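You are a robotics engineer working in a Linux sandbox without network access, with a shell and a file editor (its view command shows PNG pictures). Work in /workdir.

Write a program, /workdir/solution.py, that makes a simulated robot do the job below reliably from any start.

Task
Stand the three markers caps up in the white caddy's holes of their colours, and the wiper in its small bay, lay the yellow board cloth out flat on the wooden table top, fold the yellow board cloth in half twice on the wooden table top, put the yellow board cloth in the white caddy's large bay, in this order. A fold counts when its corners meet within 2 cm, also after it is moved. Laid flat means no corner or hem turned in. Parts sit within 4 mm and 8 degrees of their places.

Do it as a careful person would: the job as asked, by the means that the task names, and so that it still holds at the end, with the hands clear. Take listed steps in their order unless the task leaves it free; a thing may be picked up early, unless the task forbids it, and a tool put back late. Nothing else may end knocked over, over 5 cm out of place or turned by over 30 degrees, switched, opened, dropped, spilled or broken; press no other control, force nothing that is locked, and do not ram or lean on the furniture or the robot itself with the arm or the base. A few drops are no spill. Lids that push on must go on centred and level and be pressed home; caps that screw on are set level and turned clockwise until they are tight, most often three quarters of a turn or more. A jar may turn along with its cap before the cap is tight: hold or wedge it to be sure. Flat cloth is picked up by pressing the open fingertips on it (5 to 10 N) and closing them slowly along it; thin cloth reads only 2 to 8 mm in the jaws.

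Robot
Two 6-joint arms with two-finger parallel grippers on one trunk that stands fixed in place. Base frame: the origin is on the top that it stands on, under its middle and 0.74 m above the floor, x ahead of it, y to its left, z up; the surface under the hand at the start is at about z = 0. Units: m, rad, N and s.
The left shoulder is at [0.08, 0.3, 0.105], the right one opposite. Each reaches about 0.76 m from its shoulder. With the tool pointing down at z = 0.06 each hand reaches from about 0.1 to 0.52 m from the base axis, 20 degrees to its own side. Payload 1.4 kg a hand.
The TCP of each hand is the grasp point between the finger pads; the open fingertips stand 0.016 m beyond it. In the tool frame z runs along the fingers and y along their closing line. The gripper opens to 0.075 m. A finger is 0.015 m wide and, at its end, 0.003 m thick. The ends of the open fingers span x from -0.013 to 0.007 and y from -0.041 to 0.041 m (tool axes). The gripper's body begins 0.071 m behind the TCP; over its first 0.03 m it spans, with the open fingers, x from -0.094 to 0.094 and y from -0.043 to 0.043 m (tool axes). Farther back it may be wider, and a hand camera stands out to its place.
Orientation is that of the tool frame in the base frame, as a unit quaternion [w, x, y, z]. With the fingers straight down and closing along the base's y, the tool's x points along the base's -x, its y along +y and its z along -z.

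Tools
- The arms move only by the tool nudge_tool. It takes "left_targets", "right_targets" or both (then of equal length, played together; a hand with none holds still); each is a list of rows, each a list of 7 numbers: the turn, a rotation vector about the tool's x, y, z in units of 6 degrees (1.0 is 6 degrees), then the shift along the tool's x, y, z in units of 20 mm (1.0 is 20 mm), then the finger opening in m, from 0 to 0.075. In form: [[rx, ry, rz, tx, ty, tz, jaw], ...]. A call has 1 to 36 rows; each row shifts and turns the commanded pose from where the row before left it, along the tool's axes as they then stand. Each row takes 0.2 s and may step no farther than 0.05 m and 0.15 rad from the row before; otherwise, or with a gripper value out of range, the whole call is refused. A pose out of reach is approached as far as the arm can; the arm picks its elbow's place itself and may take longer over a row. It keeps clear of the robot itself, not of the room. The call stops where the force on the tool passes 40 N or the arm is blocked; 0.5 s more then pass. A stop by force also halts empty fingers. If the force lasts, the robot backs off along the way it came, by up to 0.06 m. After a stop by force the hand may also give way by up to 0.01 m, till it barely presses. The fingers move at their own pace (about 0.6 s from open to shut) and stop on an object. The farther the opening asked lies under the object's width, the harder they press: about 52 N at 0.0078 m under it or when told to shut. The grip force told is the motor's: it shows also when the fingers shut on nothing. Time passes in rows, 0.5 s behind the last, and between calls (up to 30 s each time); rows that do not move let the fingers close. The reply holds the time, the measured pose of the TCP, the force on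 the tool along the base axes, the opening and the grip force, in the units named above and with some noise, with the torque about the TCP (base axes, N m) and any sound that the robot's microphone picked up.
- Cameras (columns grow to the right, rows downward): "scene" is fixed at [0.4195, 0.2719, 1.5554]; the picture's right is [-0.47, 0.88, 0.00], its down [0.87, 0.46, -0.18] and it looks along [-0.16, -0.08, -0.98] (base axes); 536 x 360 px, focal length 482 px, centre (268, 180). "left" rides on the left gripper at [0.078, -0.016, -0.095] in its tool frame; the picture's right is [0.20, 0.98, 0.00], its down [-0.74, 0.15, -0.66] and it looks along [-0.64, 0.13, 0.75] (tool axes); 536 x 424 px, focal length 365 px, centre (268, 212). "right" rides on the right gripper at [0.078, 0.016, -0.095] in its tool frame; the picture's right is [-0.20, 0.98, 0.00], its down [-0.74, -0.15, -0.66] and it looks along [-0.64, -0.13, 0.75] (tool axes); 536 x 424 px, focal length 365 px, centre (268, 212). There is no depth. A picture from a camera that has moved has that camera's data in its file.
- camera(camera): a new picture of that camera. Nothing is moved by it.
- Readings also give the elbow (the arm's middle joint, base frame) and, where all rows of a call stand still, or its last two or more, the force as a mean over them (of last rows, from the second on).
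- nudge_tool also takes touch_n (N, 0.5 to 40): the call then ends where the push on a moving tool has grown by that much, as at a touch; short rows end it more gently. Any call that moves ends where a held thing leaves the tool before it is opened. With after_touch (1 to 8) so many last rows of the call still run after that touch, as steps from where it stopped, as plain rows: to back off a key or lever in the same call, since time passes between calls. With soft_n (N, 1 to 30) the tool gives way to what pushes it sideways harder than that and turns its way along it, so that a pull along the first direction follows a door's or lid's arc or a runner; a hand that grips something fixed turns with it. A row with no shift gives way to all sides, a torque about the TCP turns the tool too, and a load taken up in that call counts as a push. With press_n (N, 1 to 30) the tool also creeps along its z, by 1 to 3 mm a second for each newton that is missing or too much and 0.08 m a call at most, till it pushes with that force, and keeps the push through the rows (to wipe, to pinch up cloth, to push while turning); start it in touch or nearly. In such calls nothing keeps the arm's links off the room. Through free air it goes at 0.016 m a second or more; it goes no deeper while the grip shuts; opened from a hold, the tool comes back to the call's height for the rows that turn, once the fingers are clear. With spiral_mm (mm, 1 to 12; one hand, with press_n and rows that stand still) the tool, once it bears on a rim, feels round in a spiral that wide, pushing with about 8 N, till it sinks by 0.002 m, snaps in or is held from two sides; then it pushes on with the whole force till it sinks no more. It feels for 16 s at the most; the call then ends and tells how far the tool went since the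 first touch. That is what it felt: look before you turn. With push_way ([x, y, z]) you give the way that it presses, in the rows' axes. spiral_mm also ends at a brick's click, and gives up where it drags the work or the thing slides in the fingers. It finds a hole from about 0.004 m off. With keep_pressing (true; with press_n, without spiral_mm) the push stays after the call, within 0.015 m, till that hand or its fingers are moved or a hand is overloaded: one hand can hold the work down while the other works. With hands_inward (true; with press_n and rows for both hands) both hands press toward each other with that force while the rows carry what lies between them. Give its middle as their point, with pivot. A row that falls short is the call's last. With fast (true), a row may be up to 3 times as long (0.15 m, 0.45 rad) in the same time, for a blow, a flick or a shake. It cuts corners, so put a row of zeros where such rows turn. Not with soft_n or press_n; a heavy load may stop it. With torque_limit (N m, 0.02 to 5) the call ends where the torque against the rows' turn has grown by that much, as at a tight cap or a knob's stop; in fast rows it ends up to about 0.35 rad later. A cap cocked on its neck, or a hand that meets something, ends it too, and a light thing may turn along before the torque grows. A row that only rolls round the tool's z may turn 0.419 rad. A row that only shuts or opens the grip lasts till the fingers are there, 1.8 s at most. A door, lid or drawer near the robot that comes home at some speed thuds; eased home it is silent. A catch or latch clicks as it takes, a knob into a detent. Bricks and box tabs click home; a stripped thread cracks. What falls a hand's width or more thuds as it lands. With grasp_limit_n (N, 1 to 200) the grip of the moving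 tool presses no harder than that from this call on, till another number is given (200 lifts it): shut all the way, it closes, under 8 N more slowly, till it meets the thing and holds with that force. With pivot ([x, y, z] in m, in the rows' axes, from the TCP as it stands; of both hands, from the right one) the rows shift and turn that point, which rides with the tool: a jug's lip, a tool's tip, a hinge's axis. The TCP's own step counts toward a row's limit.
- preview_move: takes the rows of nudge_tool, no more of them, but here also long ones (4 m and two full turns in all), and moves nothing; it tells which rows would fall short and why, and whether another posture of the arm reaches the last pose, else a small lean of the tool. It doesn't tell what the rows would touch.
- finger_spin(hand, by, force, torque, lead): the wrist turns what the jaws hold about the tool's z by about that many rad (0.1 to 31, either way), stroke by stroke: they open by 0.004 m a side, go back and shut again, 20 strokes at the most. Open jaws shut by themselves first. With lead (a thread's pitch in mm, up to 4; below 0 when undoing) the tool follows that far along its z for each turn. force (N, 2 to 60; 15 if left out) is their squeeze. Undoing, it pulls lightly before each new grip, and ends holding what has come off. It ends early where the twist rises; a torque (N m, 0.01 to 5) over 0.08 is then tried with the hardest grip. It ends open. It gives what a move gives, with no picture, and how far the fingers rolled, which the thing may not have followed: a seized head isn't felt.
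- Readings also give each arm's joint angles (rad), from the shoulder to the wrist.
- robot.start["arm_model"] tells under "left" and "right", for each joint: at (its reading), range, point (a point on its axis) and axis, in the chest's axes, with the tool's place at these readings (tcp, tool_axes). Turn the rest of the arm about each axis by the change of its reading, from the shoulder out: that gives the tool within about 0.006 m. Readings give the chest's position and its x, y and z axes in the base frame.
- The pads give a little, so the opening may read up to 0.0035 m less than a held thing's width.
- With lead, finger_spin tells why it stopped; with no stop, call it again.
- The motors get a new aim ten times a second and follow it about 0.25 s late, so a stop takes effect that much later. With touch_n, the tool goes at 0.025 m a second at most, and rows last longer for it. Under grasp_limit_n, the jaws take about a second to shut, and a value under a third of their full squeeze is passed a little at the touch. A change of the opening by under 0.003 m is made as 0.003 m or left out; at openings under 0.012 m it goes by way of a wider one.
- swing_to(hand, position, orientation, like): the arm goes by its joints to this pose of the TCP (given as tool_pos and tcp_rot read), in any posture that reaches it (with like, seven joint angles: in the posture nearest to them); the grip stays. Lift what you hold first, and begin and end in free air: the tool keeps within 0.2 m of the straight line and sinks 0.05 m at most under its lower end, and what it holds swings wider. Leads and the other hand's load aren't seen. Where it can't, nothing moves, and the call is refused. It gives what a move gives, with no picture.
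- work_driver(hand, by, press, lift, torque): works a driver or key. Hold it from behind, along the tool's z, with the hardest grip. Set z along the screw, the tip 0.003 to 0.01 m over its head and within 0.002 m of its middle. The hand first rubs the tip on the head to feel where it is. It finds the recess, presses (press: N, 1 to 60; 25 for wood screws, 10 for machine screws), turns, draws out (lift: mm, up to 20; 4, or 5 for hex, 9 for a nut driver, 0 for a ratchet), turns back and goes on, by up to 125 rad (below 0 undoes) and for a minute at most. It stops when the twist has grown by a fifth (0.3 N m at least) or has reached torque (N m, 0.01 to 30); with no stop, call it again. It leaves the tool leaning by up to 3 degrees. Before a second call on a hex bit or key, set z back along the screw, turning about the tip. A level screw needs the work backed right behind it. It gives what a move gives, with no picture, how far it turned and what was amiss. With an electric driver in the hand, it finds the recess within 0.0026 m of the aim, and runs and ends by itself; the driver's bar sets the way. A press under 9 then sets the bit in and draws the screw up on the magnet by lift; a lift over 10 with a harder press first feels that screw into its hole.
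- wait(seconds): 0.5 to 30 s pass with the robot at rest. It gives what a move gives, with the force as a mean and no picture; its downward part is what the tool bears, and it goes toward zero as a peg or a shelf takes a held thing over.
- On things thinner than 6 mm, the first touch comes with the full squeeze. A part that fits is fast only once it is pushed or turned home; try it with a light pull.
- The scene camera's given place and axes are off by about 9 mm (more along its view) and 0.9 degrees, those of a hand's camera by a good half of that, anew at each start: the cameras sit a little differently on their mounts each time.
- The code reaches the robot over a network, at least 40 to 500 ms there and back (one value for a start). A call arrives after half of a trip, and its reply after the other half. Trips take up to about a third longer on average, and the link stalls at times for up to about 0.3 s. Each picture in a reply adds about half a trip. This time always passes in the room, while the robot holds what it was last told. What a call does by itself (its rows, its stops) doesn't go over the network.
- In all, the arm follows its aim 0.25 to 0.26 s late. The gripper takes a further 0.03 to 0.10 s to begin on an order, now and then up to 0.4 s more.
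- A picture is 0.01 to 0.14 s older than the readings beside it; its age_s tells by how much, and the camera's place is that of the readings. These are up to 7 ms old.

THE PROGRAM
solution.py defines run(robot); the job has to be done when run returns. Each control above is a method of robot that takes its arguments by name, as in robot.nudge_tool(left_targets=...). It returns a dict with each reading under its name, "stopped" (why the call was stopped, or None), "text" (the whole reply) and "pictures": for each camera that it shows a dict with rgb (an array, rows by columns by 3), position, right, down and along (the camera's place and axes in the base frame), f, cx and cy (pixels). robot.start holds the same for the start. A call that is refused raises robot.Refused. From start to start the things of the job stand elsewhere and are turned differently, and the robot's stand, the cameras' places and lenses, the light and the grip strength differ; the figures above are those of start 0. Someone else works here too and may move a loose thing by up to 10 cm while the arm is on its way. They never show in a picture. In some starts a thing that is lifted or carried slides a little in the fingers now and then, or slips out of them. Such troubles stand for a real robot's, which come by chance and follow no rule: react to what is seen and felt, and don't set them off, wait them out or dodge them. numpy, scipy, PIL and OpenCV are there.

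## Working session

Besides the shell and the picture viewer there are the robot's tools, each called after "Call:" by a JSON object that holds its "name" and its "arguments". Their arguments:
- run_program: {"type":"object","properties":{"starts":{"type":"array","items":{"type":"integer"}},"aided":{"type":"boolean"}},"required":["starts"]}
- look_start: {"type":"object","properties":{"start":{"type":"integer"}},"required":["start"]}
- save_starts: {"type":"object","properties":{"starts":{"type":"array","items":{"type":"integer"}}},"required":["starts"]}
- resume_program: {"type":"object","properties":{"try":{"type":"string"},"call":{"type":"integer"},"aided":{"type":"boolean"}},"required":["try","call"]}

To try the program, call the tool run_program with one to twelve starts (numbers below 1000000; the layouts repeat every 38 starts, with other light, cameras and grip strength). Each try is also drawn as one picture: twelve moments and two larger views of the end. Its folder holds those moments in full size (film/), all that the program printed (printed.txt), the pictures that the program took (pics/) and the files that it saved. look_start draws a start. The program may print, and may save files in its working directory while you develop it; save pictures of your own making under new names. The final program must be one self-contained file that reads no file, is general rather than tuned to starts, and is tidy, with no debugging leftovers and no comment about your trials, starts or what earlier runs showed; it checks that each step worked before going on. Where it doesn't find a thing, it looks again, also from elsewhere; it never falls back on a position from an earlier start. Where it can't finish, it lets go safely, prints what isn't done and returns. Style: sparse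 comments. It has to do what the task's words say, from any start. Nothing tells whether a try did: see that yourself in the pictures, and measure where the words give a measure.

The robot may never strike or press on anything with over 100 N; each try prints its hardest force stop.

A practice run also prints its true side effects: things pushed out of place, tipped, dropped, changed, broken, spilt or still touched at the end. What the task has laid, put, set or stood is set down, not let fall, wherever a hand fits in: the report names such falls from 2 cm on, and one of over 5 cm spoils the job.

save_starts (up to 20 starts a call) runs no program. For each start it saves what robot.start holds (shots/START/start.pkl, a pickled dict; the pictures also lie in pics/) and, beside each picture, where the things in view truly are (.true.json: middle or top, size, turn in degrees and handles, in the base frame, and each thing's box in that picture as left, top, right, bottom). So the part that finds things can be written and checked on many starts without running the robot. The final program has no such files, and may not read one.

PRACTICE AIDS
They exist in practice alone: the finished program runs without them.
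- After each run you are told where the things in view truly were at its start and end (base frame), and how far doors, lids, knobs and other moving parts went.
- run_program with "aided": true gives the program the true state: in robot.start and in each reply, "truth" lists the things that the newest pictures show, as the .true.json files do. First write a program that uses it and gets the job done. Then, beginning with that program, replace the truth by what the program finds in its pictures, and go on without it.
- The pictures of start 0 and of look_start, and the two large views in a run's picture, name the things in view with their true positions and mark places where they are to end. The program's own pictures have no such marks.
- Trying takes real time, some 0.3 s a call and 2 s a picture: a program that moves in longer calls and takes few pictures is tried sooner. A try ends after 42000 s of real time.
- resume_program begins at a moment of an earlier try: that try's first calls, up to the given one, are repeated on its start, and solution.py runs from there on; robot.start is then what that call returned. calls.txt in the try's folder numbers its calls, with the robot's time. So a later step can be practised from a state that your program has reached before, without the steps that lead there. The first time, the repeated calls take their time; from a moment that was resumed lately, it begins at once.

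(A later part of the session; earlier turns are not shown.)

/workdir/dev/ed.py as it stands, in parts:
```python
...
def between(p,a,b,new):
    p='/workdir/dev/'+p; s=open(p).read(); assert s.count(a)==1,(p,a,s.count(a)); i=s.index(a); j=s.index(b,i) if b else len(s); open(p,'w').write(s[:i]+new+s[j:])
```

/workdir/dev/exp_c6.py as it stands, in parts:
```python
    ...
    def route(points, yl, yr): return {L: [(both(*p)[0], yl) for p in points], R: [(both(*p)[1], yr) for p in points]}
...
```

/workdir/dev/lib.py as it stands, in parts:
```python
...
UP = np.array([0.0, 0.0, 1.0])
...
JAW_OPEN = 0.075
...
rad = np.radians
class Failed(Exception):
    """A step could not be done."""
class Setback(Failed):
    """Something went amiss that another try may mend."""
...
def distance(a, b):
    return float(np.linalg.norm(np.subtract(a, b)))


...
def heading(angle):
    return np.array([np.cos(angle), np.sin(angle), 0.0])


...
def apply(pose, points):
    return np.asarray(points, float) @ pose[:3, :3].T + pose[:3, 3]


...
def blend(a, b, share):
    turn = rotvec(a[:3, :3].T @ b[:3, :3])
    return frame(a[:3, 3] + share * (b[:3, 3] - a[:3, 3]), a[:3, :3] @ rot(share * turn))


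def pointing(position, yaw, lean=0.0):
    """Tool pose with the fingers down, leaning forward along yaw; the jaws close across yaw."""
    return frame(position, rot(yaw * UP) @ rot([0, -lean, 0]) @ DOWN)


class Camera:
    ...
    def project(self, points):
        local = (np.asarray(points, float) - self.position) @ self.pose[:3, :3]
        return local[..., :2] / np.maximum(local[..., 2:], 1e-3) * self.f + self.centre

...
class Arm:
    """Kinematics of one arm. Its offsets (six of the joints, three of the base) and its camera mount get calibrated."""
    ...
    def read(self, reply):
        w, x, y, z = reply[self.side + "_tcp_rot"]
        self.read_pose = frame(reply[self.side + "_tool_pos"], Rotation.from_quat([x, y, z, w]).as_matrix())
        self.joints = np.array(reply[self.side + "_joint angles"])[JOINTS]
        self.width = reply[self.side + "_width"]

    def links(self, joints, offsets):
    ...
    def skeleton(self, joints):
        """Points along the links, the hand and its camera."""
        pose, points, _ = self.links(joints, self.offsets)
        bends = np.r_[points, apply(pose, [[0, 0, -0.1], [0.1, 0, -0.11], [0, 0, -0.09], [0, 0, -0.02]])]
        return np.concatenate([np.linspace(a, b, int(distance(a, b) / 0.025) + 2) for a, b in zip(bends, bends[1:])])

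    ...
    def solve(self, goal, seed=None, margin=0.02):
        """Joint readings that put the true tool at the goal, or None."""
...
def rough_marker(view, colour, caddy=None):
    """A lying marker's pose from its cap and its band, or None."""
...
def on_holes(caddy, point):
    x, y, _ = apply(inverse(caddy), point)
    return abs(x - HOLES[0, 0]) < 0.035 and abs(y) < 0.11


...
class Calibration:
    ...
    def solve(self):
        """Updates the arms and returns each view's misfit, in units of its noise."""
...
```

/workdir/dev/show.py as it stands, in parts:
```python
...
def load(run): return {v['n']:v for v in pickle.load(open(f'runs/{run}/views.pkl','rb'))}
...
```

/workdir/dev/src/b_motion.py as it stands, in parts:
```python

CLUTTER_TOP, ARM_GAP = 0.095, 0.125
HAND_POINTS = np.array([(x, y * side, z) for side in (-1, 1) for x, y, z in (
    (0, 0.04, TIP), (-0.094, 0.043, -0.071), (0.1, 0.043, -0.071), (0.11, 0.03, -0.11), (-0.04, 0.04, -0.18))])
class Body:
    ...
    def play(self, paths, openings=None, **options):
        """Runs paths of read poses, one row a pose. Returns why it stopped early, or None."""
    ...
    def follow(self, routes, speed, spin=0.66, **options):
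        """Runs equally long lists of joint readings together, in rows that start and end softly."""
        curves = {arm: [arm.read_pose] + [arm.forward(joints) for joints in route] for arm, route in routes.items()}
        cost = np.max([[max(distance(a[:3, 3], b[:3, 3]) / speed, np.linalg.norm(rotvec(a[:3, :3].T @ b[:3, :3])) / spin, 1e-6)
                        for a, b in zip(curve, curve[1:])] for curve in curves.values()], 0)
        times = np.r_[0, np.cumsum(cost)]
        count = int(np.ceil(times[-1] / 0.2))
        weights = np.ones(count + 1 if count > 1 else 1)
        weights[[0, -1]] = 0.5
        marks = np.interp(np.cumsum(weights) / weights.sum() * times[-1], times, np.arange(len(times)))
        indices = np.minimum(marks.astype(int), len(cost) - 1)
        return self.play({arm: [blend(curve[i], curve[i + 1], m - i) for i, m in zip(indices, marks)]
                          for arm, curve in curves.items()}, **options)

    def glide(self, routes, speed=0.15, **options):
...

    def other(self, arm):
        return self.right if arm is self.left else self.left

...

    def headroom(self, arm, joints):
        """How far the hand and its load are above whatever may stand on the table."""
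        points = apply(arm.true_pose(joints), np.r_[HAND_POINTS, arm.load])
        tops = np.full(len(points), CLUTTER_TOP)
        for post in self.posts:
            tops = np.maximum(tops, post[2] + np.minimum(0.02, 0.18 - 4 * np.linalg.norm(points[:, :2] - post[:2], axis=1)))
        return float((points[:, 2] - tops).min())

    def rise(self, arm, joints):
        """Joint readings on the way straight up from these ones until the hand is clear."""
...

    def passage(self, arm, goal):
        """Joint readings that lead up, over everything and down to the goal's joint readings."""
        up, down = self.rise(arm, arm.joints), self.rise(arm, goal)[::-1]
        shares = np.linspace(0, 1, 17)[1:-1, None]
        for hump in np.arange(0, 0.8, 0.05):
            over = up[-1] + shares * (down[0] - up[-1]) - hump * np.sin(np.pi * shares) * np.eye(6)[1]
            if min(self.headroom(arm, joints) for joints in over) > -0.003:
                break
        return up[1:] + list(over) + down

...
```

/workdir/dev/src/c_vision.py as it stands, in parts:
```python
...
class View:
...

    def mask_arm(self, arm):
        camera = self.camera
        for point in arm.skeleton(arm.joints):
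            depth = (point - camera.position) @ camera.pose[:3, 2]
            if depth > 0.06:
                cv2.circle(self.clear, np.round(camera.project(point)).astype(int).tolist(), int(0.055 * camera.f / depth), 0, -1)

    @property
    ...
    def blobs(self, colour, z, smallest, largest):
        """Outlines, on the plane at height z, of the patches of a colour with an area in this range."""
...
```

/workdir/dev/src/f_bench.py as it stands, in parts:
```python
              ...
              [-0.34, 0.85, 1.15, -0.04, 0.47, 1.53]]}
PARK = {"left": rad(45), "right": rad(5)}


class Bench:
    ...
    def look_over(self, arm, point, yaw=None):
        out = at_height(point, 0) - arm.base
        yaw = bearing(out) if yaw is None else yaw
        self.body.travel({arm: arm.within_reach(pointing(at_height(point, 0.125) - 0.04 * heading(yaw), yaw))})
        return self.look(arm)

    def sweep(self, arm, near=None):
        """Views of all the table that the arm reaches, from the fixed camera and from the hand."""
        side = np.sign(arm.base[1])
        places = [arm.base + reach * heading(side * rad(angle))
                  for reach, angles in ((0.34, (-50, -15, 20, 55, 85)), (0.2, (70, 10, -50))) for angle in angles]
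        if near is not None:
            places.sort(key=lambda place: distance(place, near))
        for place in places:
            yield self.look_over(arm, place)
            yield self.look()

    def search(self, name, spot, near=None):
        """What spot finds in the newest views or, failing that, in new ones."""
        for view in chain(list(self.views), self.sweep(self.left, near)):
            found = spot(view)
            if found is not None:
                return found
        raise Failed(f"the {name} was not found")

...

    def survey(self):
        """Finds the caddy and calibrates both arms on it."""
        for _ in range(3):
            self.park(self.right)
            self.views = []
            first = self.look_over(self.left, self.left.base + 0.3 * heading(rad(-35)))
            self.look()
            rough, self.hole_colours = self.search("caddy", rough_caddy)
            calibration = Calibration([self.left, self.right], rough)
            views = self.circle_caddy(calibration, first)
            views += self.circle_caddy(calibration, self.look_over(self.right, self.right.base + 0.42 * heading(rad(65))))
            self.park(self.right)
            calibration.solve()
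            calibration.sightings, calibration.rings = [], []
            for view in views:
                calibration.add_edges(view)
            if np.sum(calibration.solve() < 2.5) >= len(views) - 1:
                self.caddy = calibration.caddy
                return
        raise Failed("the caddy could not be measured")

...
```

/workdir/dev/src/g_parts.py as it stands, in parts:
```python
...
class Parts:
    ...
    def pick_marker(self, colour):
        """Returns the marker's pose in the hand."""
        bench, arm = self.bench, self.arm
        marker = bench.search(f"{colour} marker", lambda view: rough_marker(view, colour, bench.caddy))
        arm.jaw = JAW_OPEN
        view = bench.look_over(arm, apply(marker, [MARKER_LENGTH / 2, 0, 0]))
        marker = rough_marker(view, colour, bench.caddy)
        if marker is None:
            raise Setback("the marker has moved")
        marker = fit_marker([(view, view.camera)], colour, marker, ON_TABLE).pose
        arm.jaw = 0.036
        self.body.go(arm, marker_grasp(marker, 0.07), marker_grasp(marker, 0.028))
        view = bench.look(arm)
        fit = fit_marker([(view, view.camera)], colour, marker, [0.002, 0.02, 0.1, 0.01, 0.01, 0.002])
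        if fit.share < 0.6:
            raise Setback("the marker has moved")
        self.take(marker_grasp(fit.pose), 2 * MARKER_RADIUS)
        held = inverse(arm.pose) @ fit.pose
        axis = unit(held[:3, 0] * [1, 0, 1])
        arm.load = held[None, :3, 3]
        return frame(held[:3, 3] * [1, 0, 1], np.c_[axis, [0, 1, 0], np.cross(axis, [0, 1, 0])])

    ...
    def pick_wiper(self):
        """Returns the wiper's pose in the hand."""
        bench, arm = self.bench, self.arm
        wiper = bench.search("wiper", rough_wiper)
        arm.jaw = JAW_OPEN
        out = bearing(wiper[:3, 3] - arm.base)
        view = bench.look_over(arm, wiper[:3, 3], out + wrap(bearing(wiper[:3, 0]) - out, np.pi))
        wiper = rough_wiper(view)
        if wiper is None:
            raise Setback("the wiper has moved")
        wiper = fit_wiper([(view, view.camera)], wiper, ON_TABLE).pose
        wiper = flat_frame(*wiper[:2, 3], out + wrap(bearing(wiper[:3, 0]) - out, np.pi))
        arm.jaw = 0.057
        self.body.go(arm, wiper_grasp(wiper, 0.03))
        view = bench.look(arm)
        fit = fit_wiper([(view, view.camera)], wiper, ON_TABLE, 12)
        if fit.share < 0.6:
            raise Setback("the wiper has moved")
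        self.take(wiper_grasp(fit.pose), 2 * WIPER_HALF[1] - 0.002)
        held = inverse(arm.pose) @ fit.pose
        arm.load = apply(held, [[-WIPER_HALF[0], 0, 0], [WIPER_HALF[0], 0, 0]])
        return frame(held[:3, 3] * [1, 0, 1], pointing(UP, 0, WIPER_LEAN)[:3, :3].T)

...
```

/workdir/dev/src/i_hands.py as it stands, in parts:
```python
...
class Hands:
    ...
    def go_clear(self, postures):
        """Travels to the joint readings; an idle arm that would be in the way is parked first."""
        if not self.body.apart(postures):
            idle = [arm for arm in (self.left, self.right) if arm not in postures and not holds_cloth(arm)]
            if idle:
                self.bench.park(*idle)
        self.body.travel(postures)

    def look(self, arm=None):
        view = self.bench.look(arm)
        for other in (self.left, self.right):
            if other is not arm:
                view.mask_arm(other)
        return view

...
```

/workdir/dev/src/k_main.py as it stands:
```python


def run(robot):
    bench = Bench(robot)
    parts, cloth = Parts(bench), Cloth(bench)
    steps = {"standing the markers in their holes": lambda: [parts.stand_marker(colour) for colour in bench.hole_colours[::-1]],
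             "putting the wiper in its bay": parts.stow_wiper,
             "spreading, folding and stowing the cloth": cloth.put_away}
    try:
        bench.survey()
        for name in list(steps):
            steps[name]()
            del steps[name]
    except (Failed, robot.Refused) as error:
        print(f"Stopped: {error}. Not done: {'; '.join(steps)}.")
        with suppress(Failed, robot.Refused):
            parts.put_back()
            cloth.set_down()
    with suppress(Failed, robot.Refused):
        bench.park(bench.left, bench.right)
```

View /workdir/view/a.png

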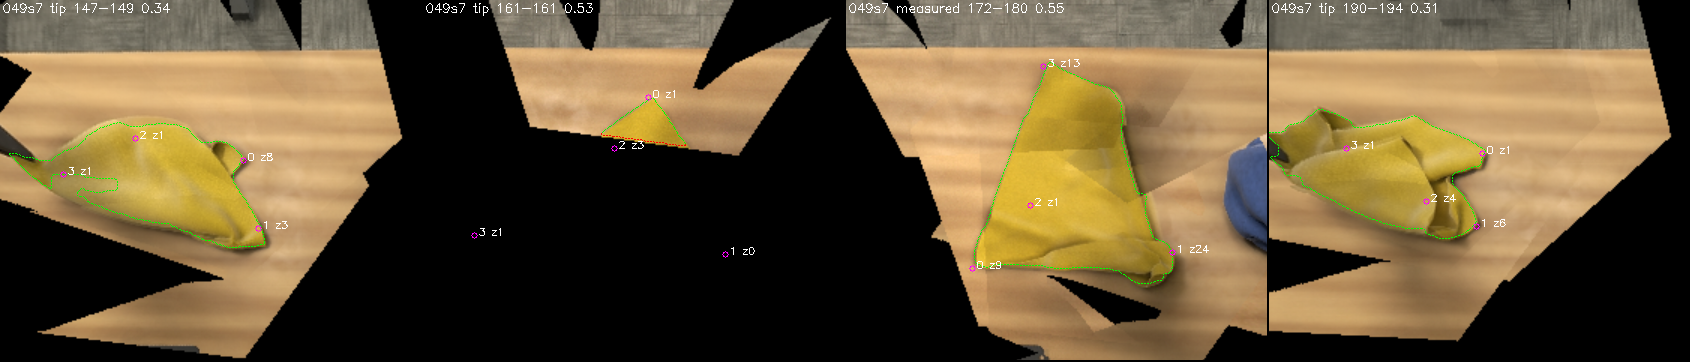

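```bash
cd /workdir; cat > dev/t21.py <<'EOF'
import sys,re,glob; sys.path.insert(0,'dev'); from show import *
np.set_printoptions(linewidth=220, suppress=True, precision=0)
def skel(A,j):
    pose,points,_=A.links(j,A.offsets); out=[]
    for name,a,b in [('l%d'%k,points[k],points[k+1]) for k in range(5)]+[('hand',points[5],apply(pose,[0,0,-.09])),('bar',*apply(pose,[[-.07,0,-.086],[.07,0,-.086]])),('cam',*apply(pose,[[.07,0,-.1],[.1,0,-.11]])),('fing',*apply(pose,[[0,0,-.07],[0,0,-.02]]))]:
        out+=[(name,p) for p in np.linspace(a,b,12)]
    return [o[0] for o in out],np.array([o[1] for o in out])
rows=[]
for run in ('049_start6','049_start7'):
    V=load(run); st=pickle.load(open(f'runs/{run}/start.pkl','rb')); L,R=Arm('left',st),Arm('right',st); log=open(f'runs/{run}/log.txt').read()
    bad={int(m[1]) for m in re.finditer(r'^(\d+) t.*other arm',log,re.M)}
    for n,v in V.items():
        L.read(v['reply']); R.read(v['reply']); (na,a),(nb,b)=skel(L,L.joints),skel(R,R.joints); D=np.linalg.norm(a[:,None]-b,axis=2); i,j=np.unravel_index(D.argmin(),D.shape)
        old=np.linalg.norm(L.skeleton(L.joints)[:,None]-R.skeleton(R.joints),axis=2).min()
        if D.min()<0.135 or n-1 in bad: rows.append((round(D.min()*1000),round(old*1000),run[-1],n,na[i],nb[j],'BAD' if n-1 in bad else ''))
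for r in sorted(rows): print(r)
EOF
python3 dev/t21.py
```

```text
(90, 90, '6', 215, 'l2', 'l3', '')
(94, 94, '6', 359, 'l4', 'l3', 'BAD')
(97, 95, '7', 207, 'hand', 'fing', 'BAD')
(98, 96, '7', 209, 'hand', 'fing', 'BAD')
(98, 96, '7', 211, 'hand', 'fing', 'BAD')
(98, 98, '6', 324, 'l3', 'l3', 'BAD')
(99, 99, '6', 560, 'l3', 'l3', 'BAD')
(100, 100, '6', 210, 'l2', 'l3', '')
(103, 107, '6', 408, 'bar', 'l3', '')
(105, 105, '6', 326, 'l3', 'l3', 'BAD')
(108, 108, '7', 205, 'hand', 'fing', '')
(111, 112, '6', 414, 'l2', 'l3', '')
(111, 177, '6', 603, 'bar', 'bar', '')
(111, 177, '6', 604, 'bar', 'bar', '')
(112, 182, '6', 609, 'bar', 'bar', '')
(112, 182, '6', 610, 'bar', 'bar', '')
(116, 116, '6', 228, 'l3', 'l3', 'BAD')
(118, 122, '6', 167, 'bar', 'l3', '')
(119, 191, '6', 310, 'bar', 'bar', '')
(119, 191, '6', 311, 'bar', 'bar', '')
(120, 120, '6', 177, 'l2', 'l3', 'BAD')
(120, 120, '6', 178, 'l2', 'l3', '')
(121, 121, '6', 410, 'l2', 'l3', '')
(121, 198, '6', 632, 'bar', 'bar', '')
(121, 198, '6', 633, 'bar', 'bar', '')
(122, 122, '6', 399, 'cam', 'cam', '')
(122, 193, '6', 568, 'bar', 'bar', '')
(122, 193, '6', 569, 'bar', 'bar', '')
(122, 195, '6', 584, 'bar', 'bar', '')
(122, 195, '6', 585, 'bar', 'bar', '')
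(122, 196, '6', 627, 'bar', 'bar', '')
(122, 196, '6', 628, 'bar', 'bar', '')
(122, 197, '6', 546, 'bar', 'bar', '')
(122, 197, '6', 547, 'bar', 'bar', '')
(122, 199, '6', 589, 'bar', 'bar', '')
(122, 199, '6', 590, 'bar', 'bar', '')
(123, 123, '6', 403, 'cam', 'cam', '')
(123, 188, '6', 562, 'bar', 'bar', '')
(123, 188, '6', 563, 'bar', 'bar', '')
(124, 124, '7', 167, 'l2', 'l3', '')
(124, 195, '6', 340, 'bar', 'bar', '')
(124, 195, '6', 341, 'bar', 'bar', '')
(125, 192, '6', 305, 'bar', 'bar', '')
(125, 192, '6', 306, 'bar', 'bar', '')
(126, 199, '6', 541, 'bar', 'bar', '')
(126, 199, '6', 542, 'bar', 'bar', '')
(131, 131, '7', 163, 'l2', 'l3', '')
(132, 135, '6', 208, 'bar', 'l3', '')
(135, 136, '7', 161, 'bar', 'l3', '')
```

```bash
cd /workdir
python3 - <<'EOF'
import sys; sys.path.insert(0,'dev'); from ed import *
f='src/b_motion.py'
sub(f,'CLUTTER_TOP, ARM_GAP = 0.095, 0.125','CLUTTER_TOP, ARM_GAP = 0.095, 0.125\nPARK = {"left": rad(45), "right": rad(5)}')
sub(f,'''        return self.play({arm: [blend(curve[i], curve[i + 1], m - i) for i, m in zip(indices, marks)]
                          for arm, curve in curves.items()}, **options)
''','''        stopped = self.play({arm: [blend(curve[i], curve[i + 1], m - i) for i, m in zip(indices, marks)]
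                             for arm, curve in curves.items()}, **options)
        if not stopped and max(distance(arm.read_pose[:3, 3], curve[-1][:3, 3]) for arm, curve in curves.items()) > 0.035:
            return "the arm fell short"
        return stopped
''')
between(f,'    def other(self, arm):','    def headroom','''    def gap(self, left, right):
        """The distance between the arms at these joint readings."""
        return np.linalg.norm(self.left.skeleton(left)[:, None] - self.right.skeleton(right), axis=2).min()

''')
sub(f,'np.minimum(0.02, 0.18 - 4 * np.linalg.norm','np.minimum(0.015, 0.15 - 1.4 * np.linalg.norm')
between(f,'    def passage(self',None,'''    def passage(self, arm, start, goal):
        """Joint readings that lead up from the start, over everything and down to the goal."""
        up, down = self.rise(arm, start), self.rise(arm, goal)[::-1]
        shares = np.linspace(0, 1, 21)[1:-1, None]
        for hump in np.arange(0, 0.8, 0.05):
            over = up[-1] + shares * (down[0] - up[-1]) - hump * np.sin(np.pi * shares) * np.eye(6)[1]
            if min(self.headroom(arm, joints) for joints in over) > -0.005:
                break
        return up[1:] + list(over) + down

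    def rehearse(self, legs):
        """The routes for these goals in turn, and how near they bring the arms to each other."""
        now, plan, gaps = {arm: arm.joints for arm in (self.left, self.right)}, [], []
        for leg in legs:
            routes = {arm: self.passage(arm, now[arm], goal) for arm, goal in leg.items()}
            longest = max(map(len, routes.values()))
            plan.append({arm: route + route[-1:] * (longest - len(route)) for arm, route in routes.items()})
            for k in range(longest):
                now.update({arm: route[k] for arm, route in plan[-1].items()})
                gaps.append(self.gap(*now.values()))
        return min(gaps), plan

    def parking(self, arm):
        return arm.solve(pointing(arm.base + 0.2 * heading(PARK[arm.side]) + 0.14 * UP, PARK[arm.side], 0.2))

    def travel(self, goals, speed=0.22):
        """Takes each arm to a pose or to joint readings, from free air to free air. An empty hand gives way."""
        goals = {arm: goal if np.ndim(goal) == 1 else arm.solve(goal) for arm, goal in goals.items()}
        if any(goal is None for goal in goals.values()):
            raise Setback("a place is out of reach")
        singly = [{arm: goal} for arm, goal in goals.items()]
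        orders = [[goals]] + [singly, singly[::-1]] * (len(goals) > 1)
        orders += [[{arm: self.parking(arm)}] + sorted(singly, key=lambda leg: arm in leg)
                   for arm in (self.right, self.left) if arm.jaw > 0 and list(goals) != [arm]]
        for _ in range(3):
            plans = []
            for legs in orders:
                plans.append(self.rehearse(legs))
                if plans[-1][0] > min(ARM_GAP, self.gap(self.left.joints, self.right.joints) - 0.005):
                    break
            stopped = None
            for routes in max(plans, key=lambda plan: plan[0])[1]:
                stopped = stopped or self.follow(routes, speed)
            if not stopped:
                return
        raise Setback(f"an arm was stopped on its way: {stopped}")

    def park(self, *arms):
        for arm in arms:
            arm.jaw = JAW_OPEN
        self.travel({arm: self.parking(arm) for arm in arms})
''')
f='src/f_bench.py'
sub(f,'PARK = {"left": rad(45), "right": rad(5)}\n','')
between(f,'    def sweep(self','    def survey','''    def search(self, name, spot, colours):
        """What spot finds in the newest views or in new ones of the whole table. Patches of its colours are looked at first."""
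        arm, views, visited = self.left, list(self.views), [UP]
        places = [arm.base + reach * heading(rad(angle))
                  for reach, angles in ((0.3, (-15, 20, 55, -50, 85)), (0.18, (70, 10, -50)), (0.4, (-55, -25, 5, 35, 65))) for angle in angles]
        for _ in range(24):
            for view in views:
                found = spot(view)
                if found is not None:
                    return found
            clues = [blob.centre for view in views for colour in colours for blob in view.blobs(colour, 0.012, 2.5e-4, 6e-3)]
            places = [clue for clue in clues if 0.12 < distance(clue, arm.base) < 0.5 and clue[1] > 0 and not self.is_placed(clue)] + places
            places = [place for place in places if min(distance(place, other) for other in visited) > 0.035]
            if not places:
                break
            visited.append(places[0])
            arm.jaw = JAW_OPEN
            views = [self.look_over(arm, places[0]), self.look()]
        raise Failed(f"the {name} was not found")

    def is_placed(self, point):
        return self.caddy is not None and on_holes(self.caddy, point)

''')
s=open('dev/src/f_bench.py').read().replace('self.park(self.right)','self.body.park(self.right)').replace('self.search("caddy", rough_caddy)','self.search("caddy", rough_caddy, ["green"])'); open('dev/src/f_bench.py','w').write(s)
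sub('src/g_parts.py','rough_marker(view, colour, bench.caddy))\n        arm.jaw','rough_marker(view, colour, bench.caddy), [colour])\n        arm.jaw')
sub('src/g_parts.py','bench.search("wiper", rough_wiper)','bench.search("wiper", rough_wiper, ["orange"])')
sub('src/k_main.py','bench.park(','bench.body.park(')
sub('src/c_vision.py','''    def mask_arm(self, arm):
        camera = self.camera
        for point in arm.skeleton(arm.joints):
            depth = (point - camera.position) @ camera.pose[:3, 2]
            if depth > 0.06:
                cv2.circle(self.clear, np.round(camera.project(point)).astype(int).tolist(), int(0.055 * camera.f / depth), 0, -1)
''','''    def hide(self, points, radius):
        """Marks as out of sight what lies behind balls around these points."""
        camera = self.camera
        for point in points:
            depth = (point - camera.position) @ camera.pose[:3, 2]
            if depth > radius + 0.005:
                cv2.circle(self.clear, np.round(camera.project(point)).astype(int).tolist(), int(radius * camera.f / depth), 0, -1)
''')
sub('src/i_hands.py','view.mask_arm(other)','view.hide(other.skeleton(other.joints), 0.055)')
EOF
grep -n "park\|apart\|go_clear\|chain\|other(" dev/src/*.py
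```

```text
dev/src/a_base.py:3:from itertools import chain, product
dev/src/b_motion.py:130:    def parking(self, arm):
dev/src/b_motion.py:140:        orders += [[{arm: self.parking(arm)}] + sorted(singly, key=lambda leg: arm in leg)
dev/src/b_motion.py:155:    def park(self, *arms):
dev/src/b_motion.py:158:        self.travel({arm: self.parking(arm) for arm in arms})
dev/src/f_bench.py:61:            self.body.park(self.right)
dev/src/f_bench.py:69:            self.body.park(self.right)
dev/src/i_hands.py:119:        self.go_clear(hovers)
dev/src/i_hands.py:139:    def go_clear(self, postures):
dev/src/i_hands.py:140:        """Travels to the joint readings; an idle arm that would be in the way is parked first."""
dev/src/i_hands.py:141:        if not self.body.apart(postures):
dev/src/i_hands.py:144:                self.bench.park(*idle)
dev/src/i_hands.py:171:        if len(points) > 1 and not self.body.apart(postures):
dev/src/i_hands.py:175:        self.go_clear(postures)
dev/src/j_cloth.py:31:        """Routes that keep the hands a span apart, facing each other, around each (x, y, z, angle of their line)."""
dev/src/j_cloth.py:48:        self.bench.park(right)
dev/src/j_cloth.py:117:        self.bench.park(self.right)
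dev/src/k_main.py:20:        bench.body.park(bench.left, bench.right)
```

```bash
cd /workdir; ls; ls dev dev/src; wc -l dev/src/*.py
```

```text
__pycache__
dev
pics
runs
shots
solution.py
start0
view
dev:
build.sh
cal3.pkl
caldata.pkl
dbg.py
dbgc.py
dry.py
dry2.py
dryrun.sh
ed.py
edge.py
exp_all.py
exp_c1.py
exp_c10.py
exp_c11.py
exp_c12.py
exp_c2.py
exp_c3.py
exp_c4.py
exp_c5.py
exp_c6.py
exp_c7.py
exp_c8.py
exp_c9.py
exp_c9_carry.py
exp_cal.py
exp_d1.py
exp_d2.py
exp_grasp.py
exp_p.py
exp_parts.py
exp_r.py
exp_w.py
geo1.py
geo2.py
geo3.py
kin.py
last.sh
lastn.sh
lg.sh
lib.py
mont.py
multi.py
old
ov.py
poses.pkl
poses2.pkl
queue.txt
sc.py
sheet.py
show.py
src
t1.py
t10.py
t11.py
t12.py
t13.py
t14.py
t15.py
t16.py
t17.py
t18.py
t19.py
t2.py
t20.py
t21.py
t3.py
t4.py
t5.py
t6.py
t7.py
t8.py
t9.py
tops.py

dev/src:
a_base.py
b_motion.py
c_vision.py
d_things.py
e_calibration.py
f_bench.py
g_parts.py
h_outline.py
i_hands.py
j_cloth.py
k_main.py
  217 dev/src/a_base.py
  158 dev/src/b_motion.py
  224 dev/src/c_vision.py
  215 dev/src/d_things.py
   67 dev/src/e_calibration.py
  101 dev/src/f_bench.py
  212 dev/src/g_parts.py
  103 dev/src/h_outline.py
  216 dev/src/i_hands.py
  183 dev/src/j_cloth.py
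   20 dev/src/k_main.py
 1716 total
```

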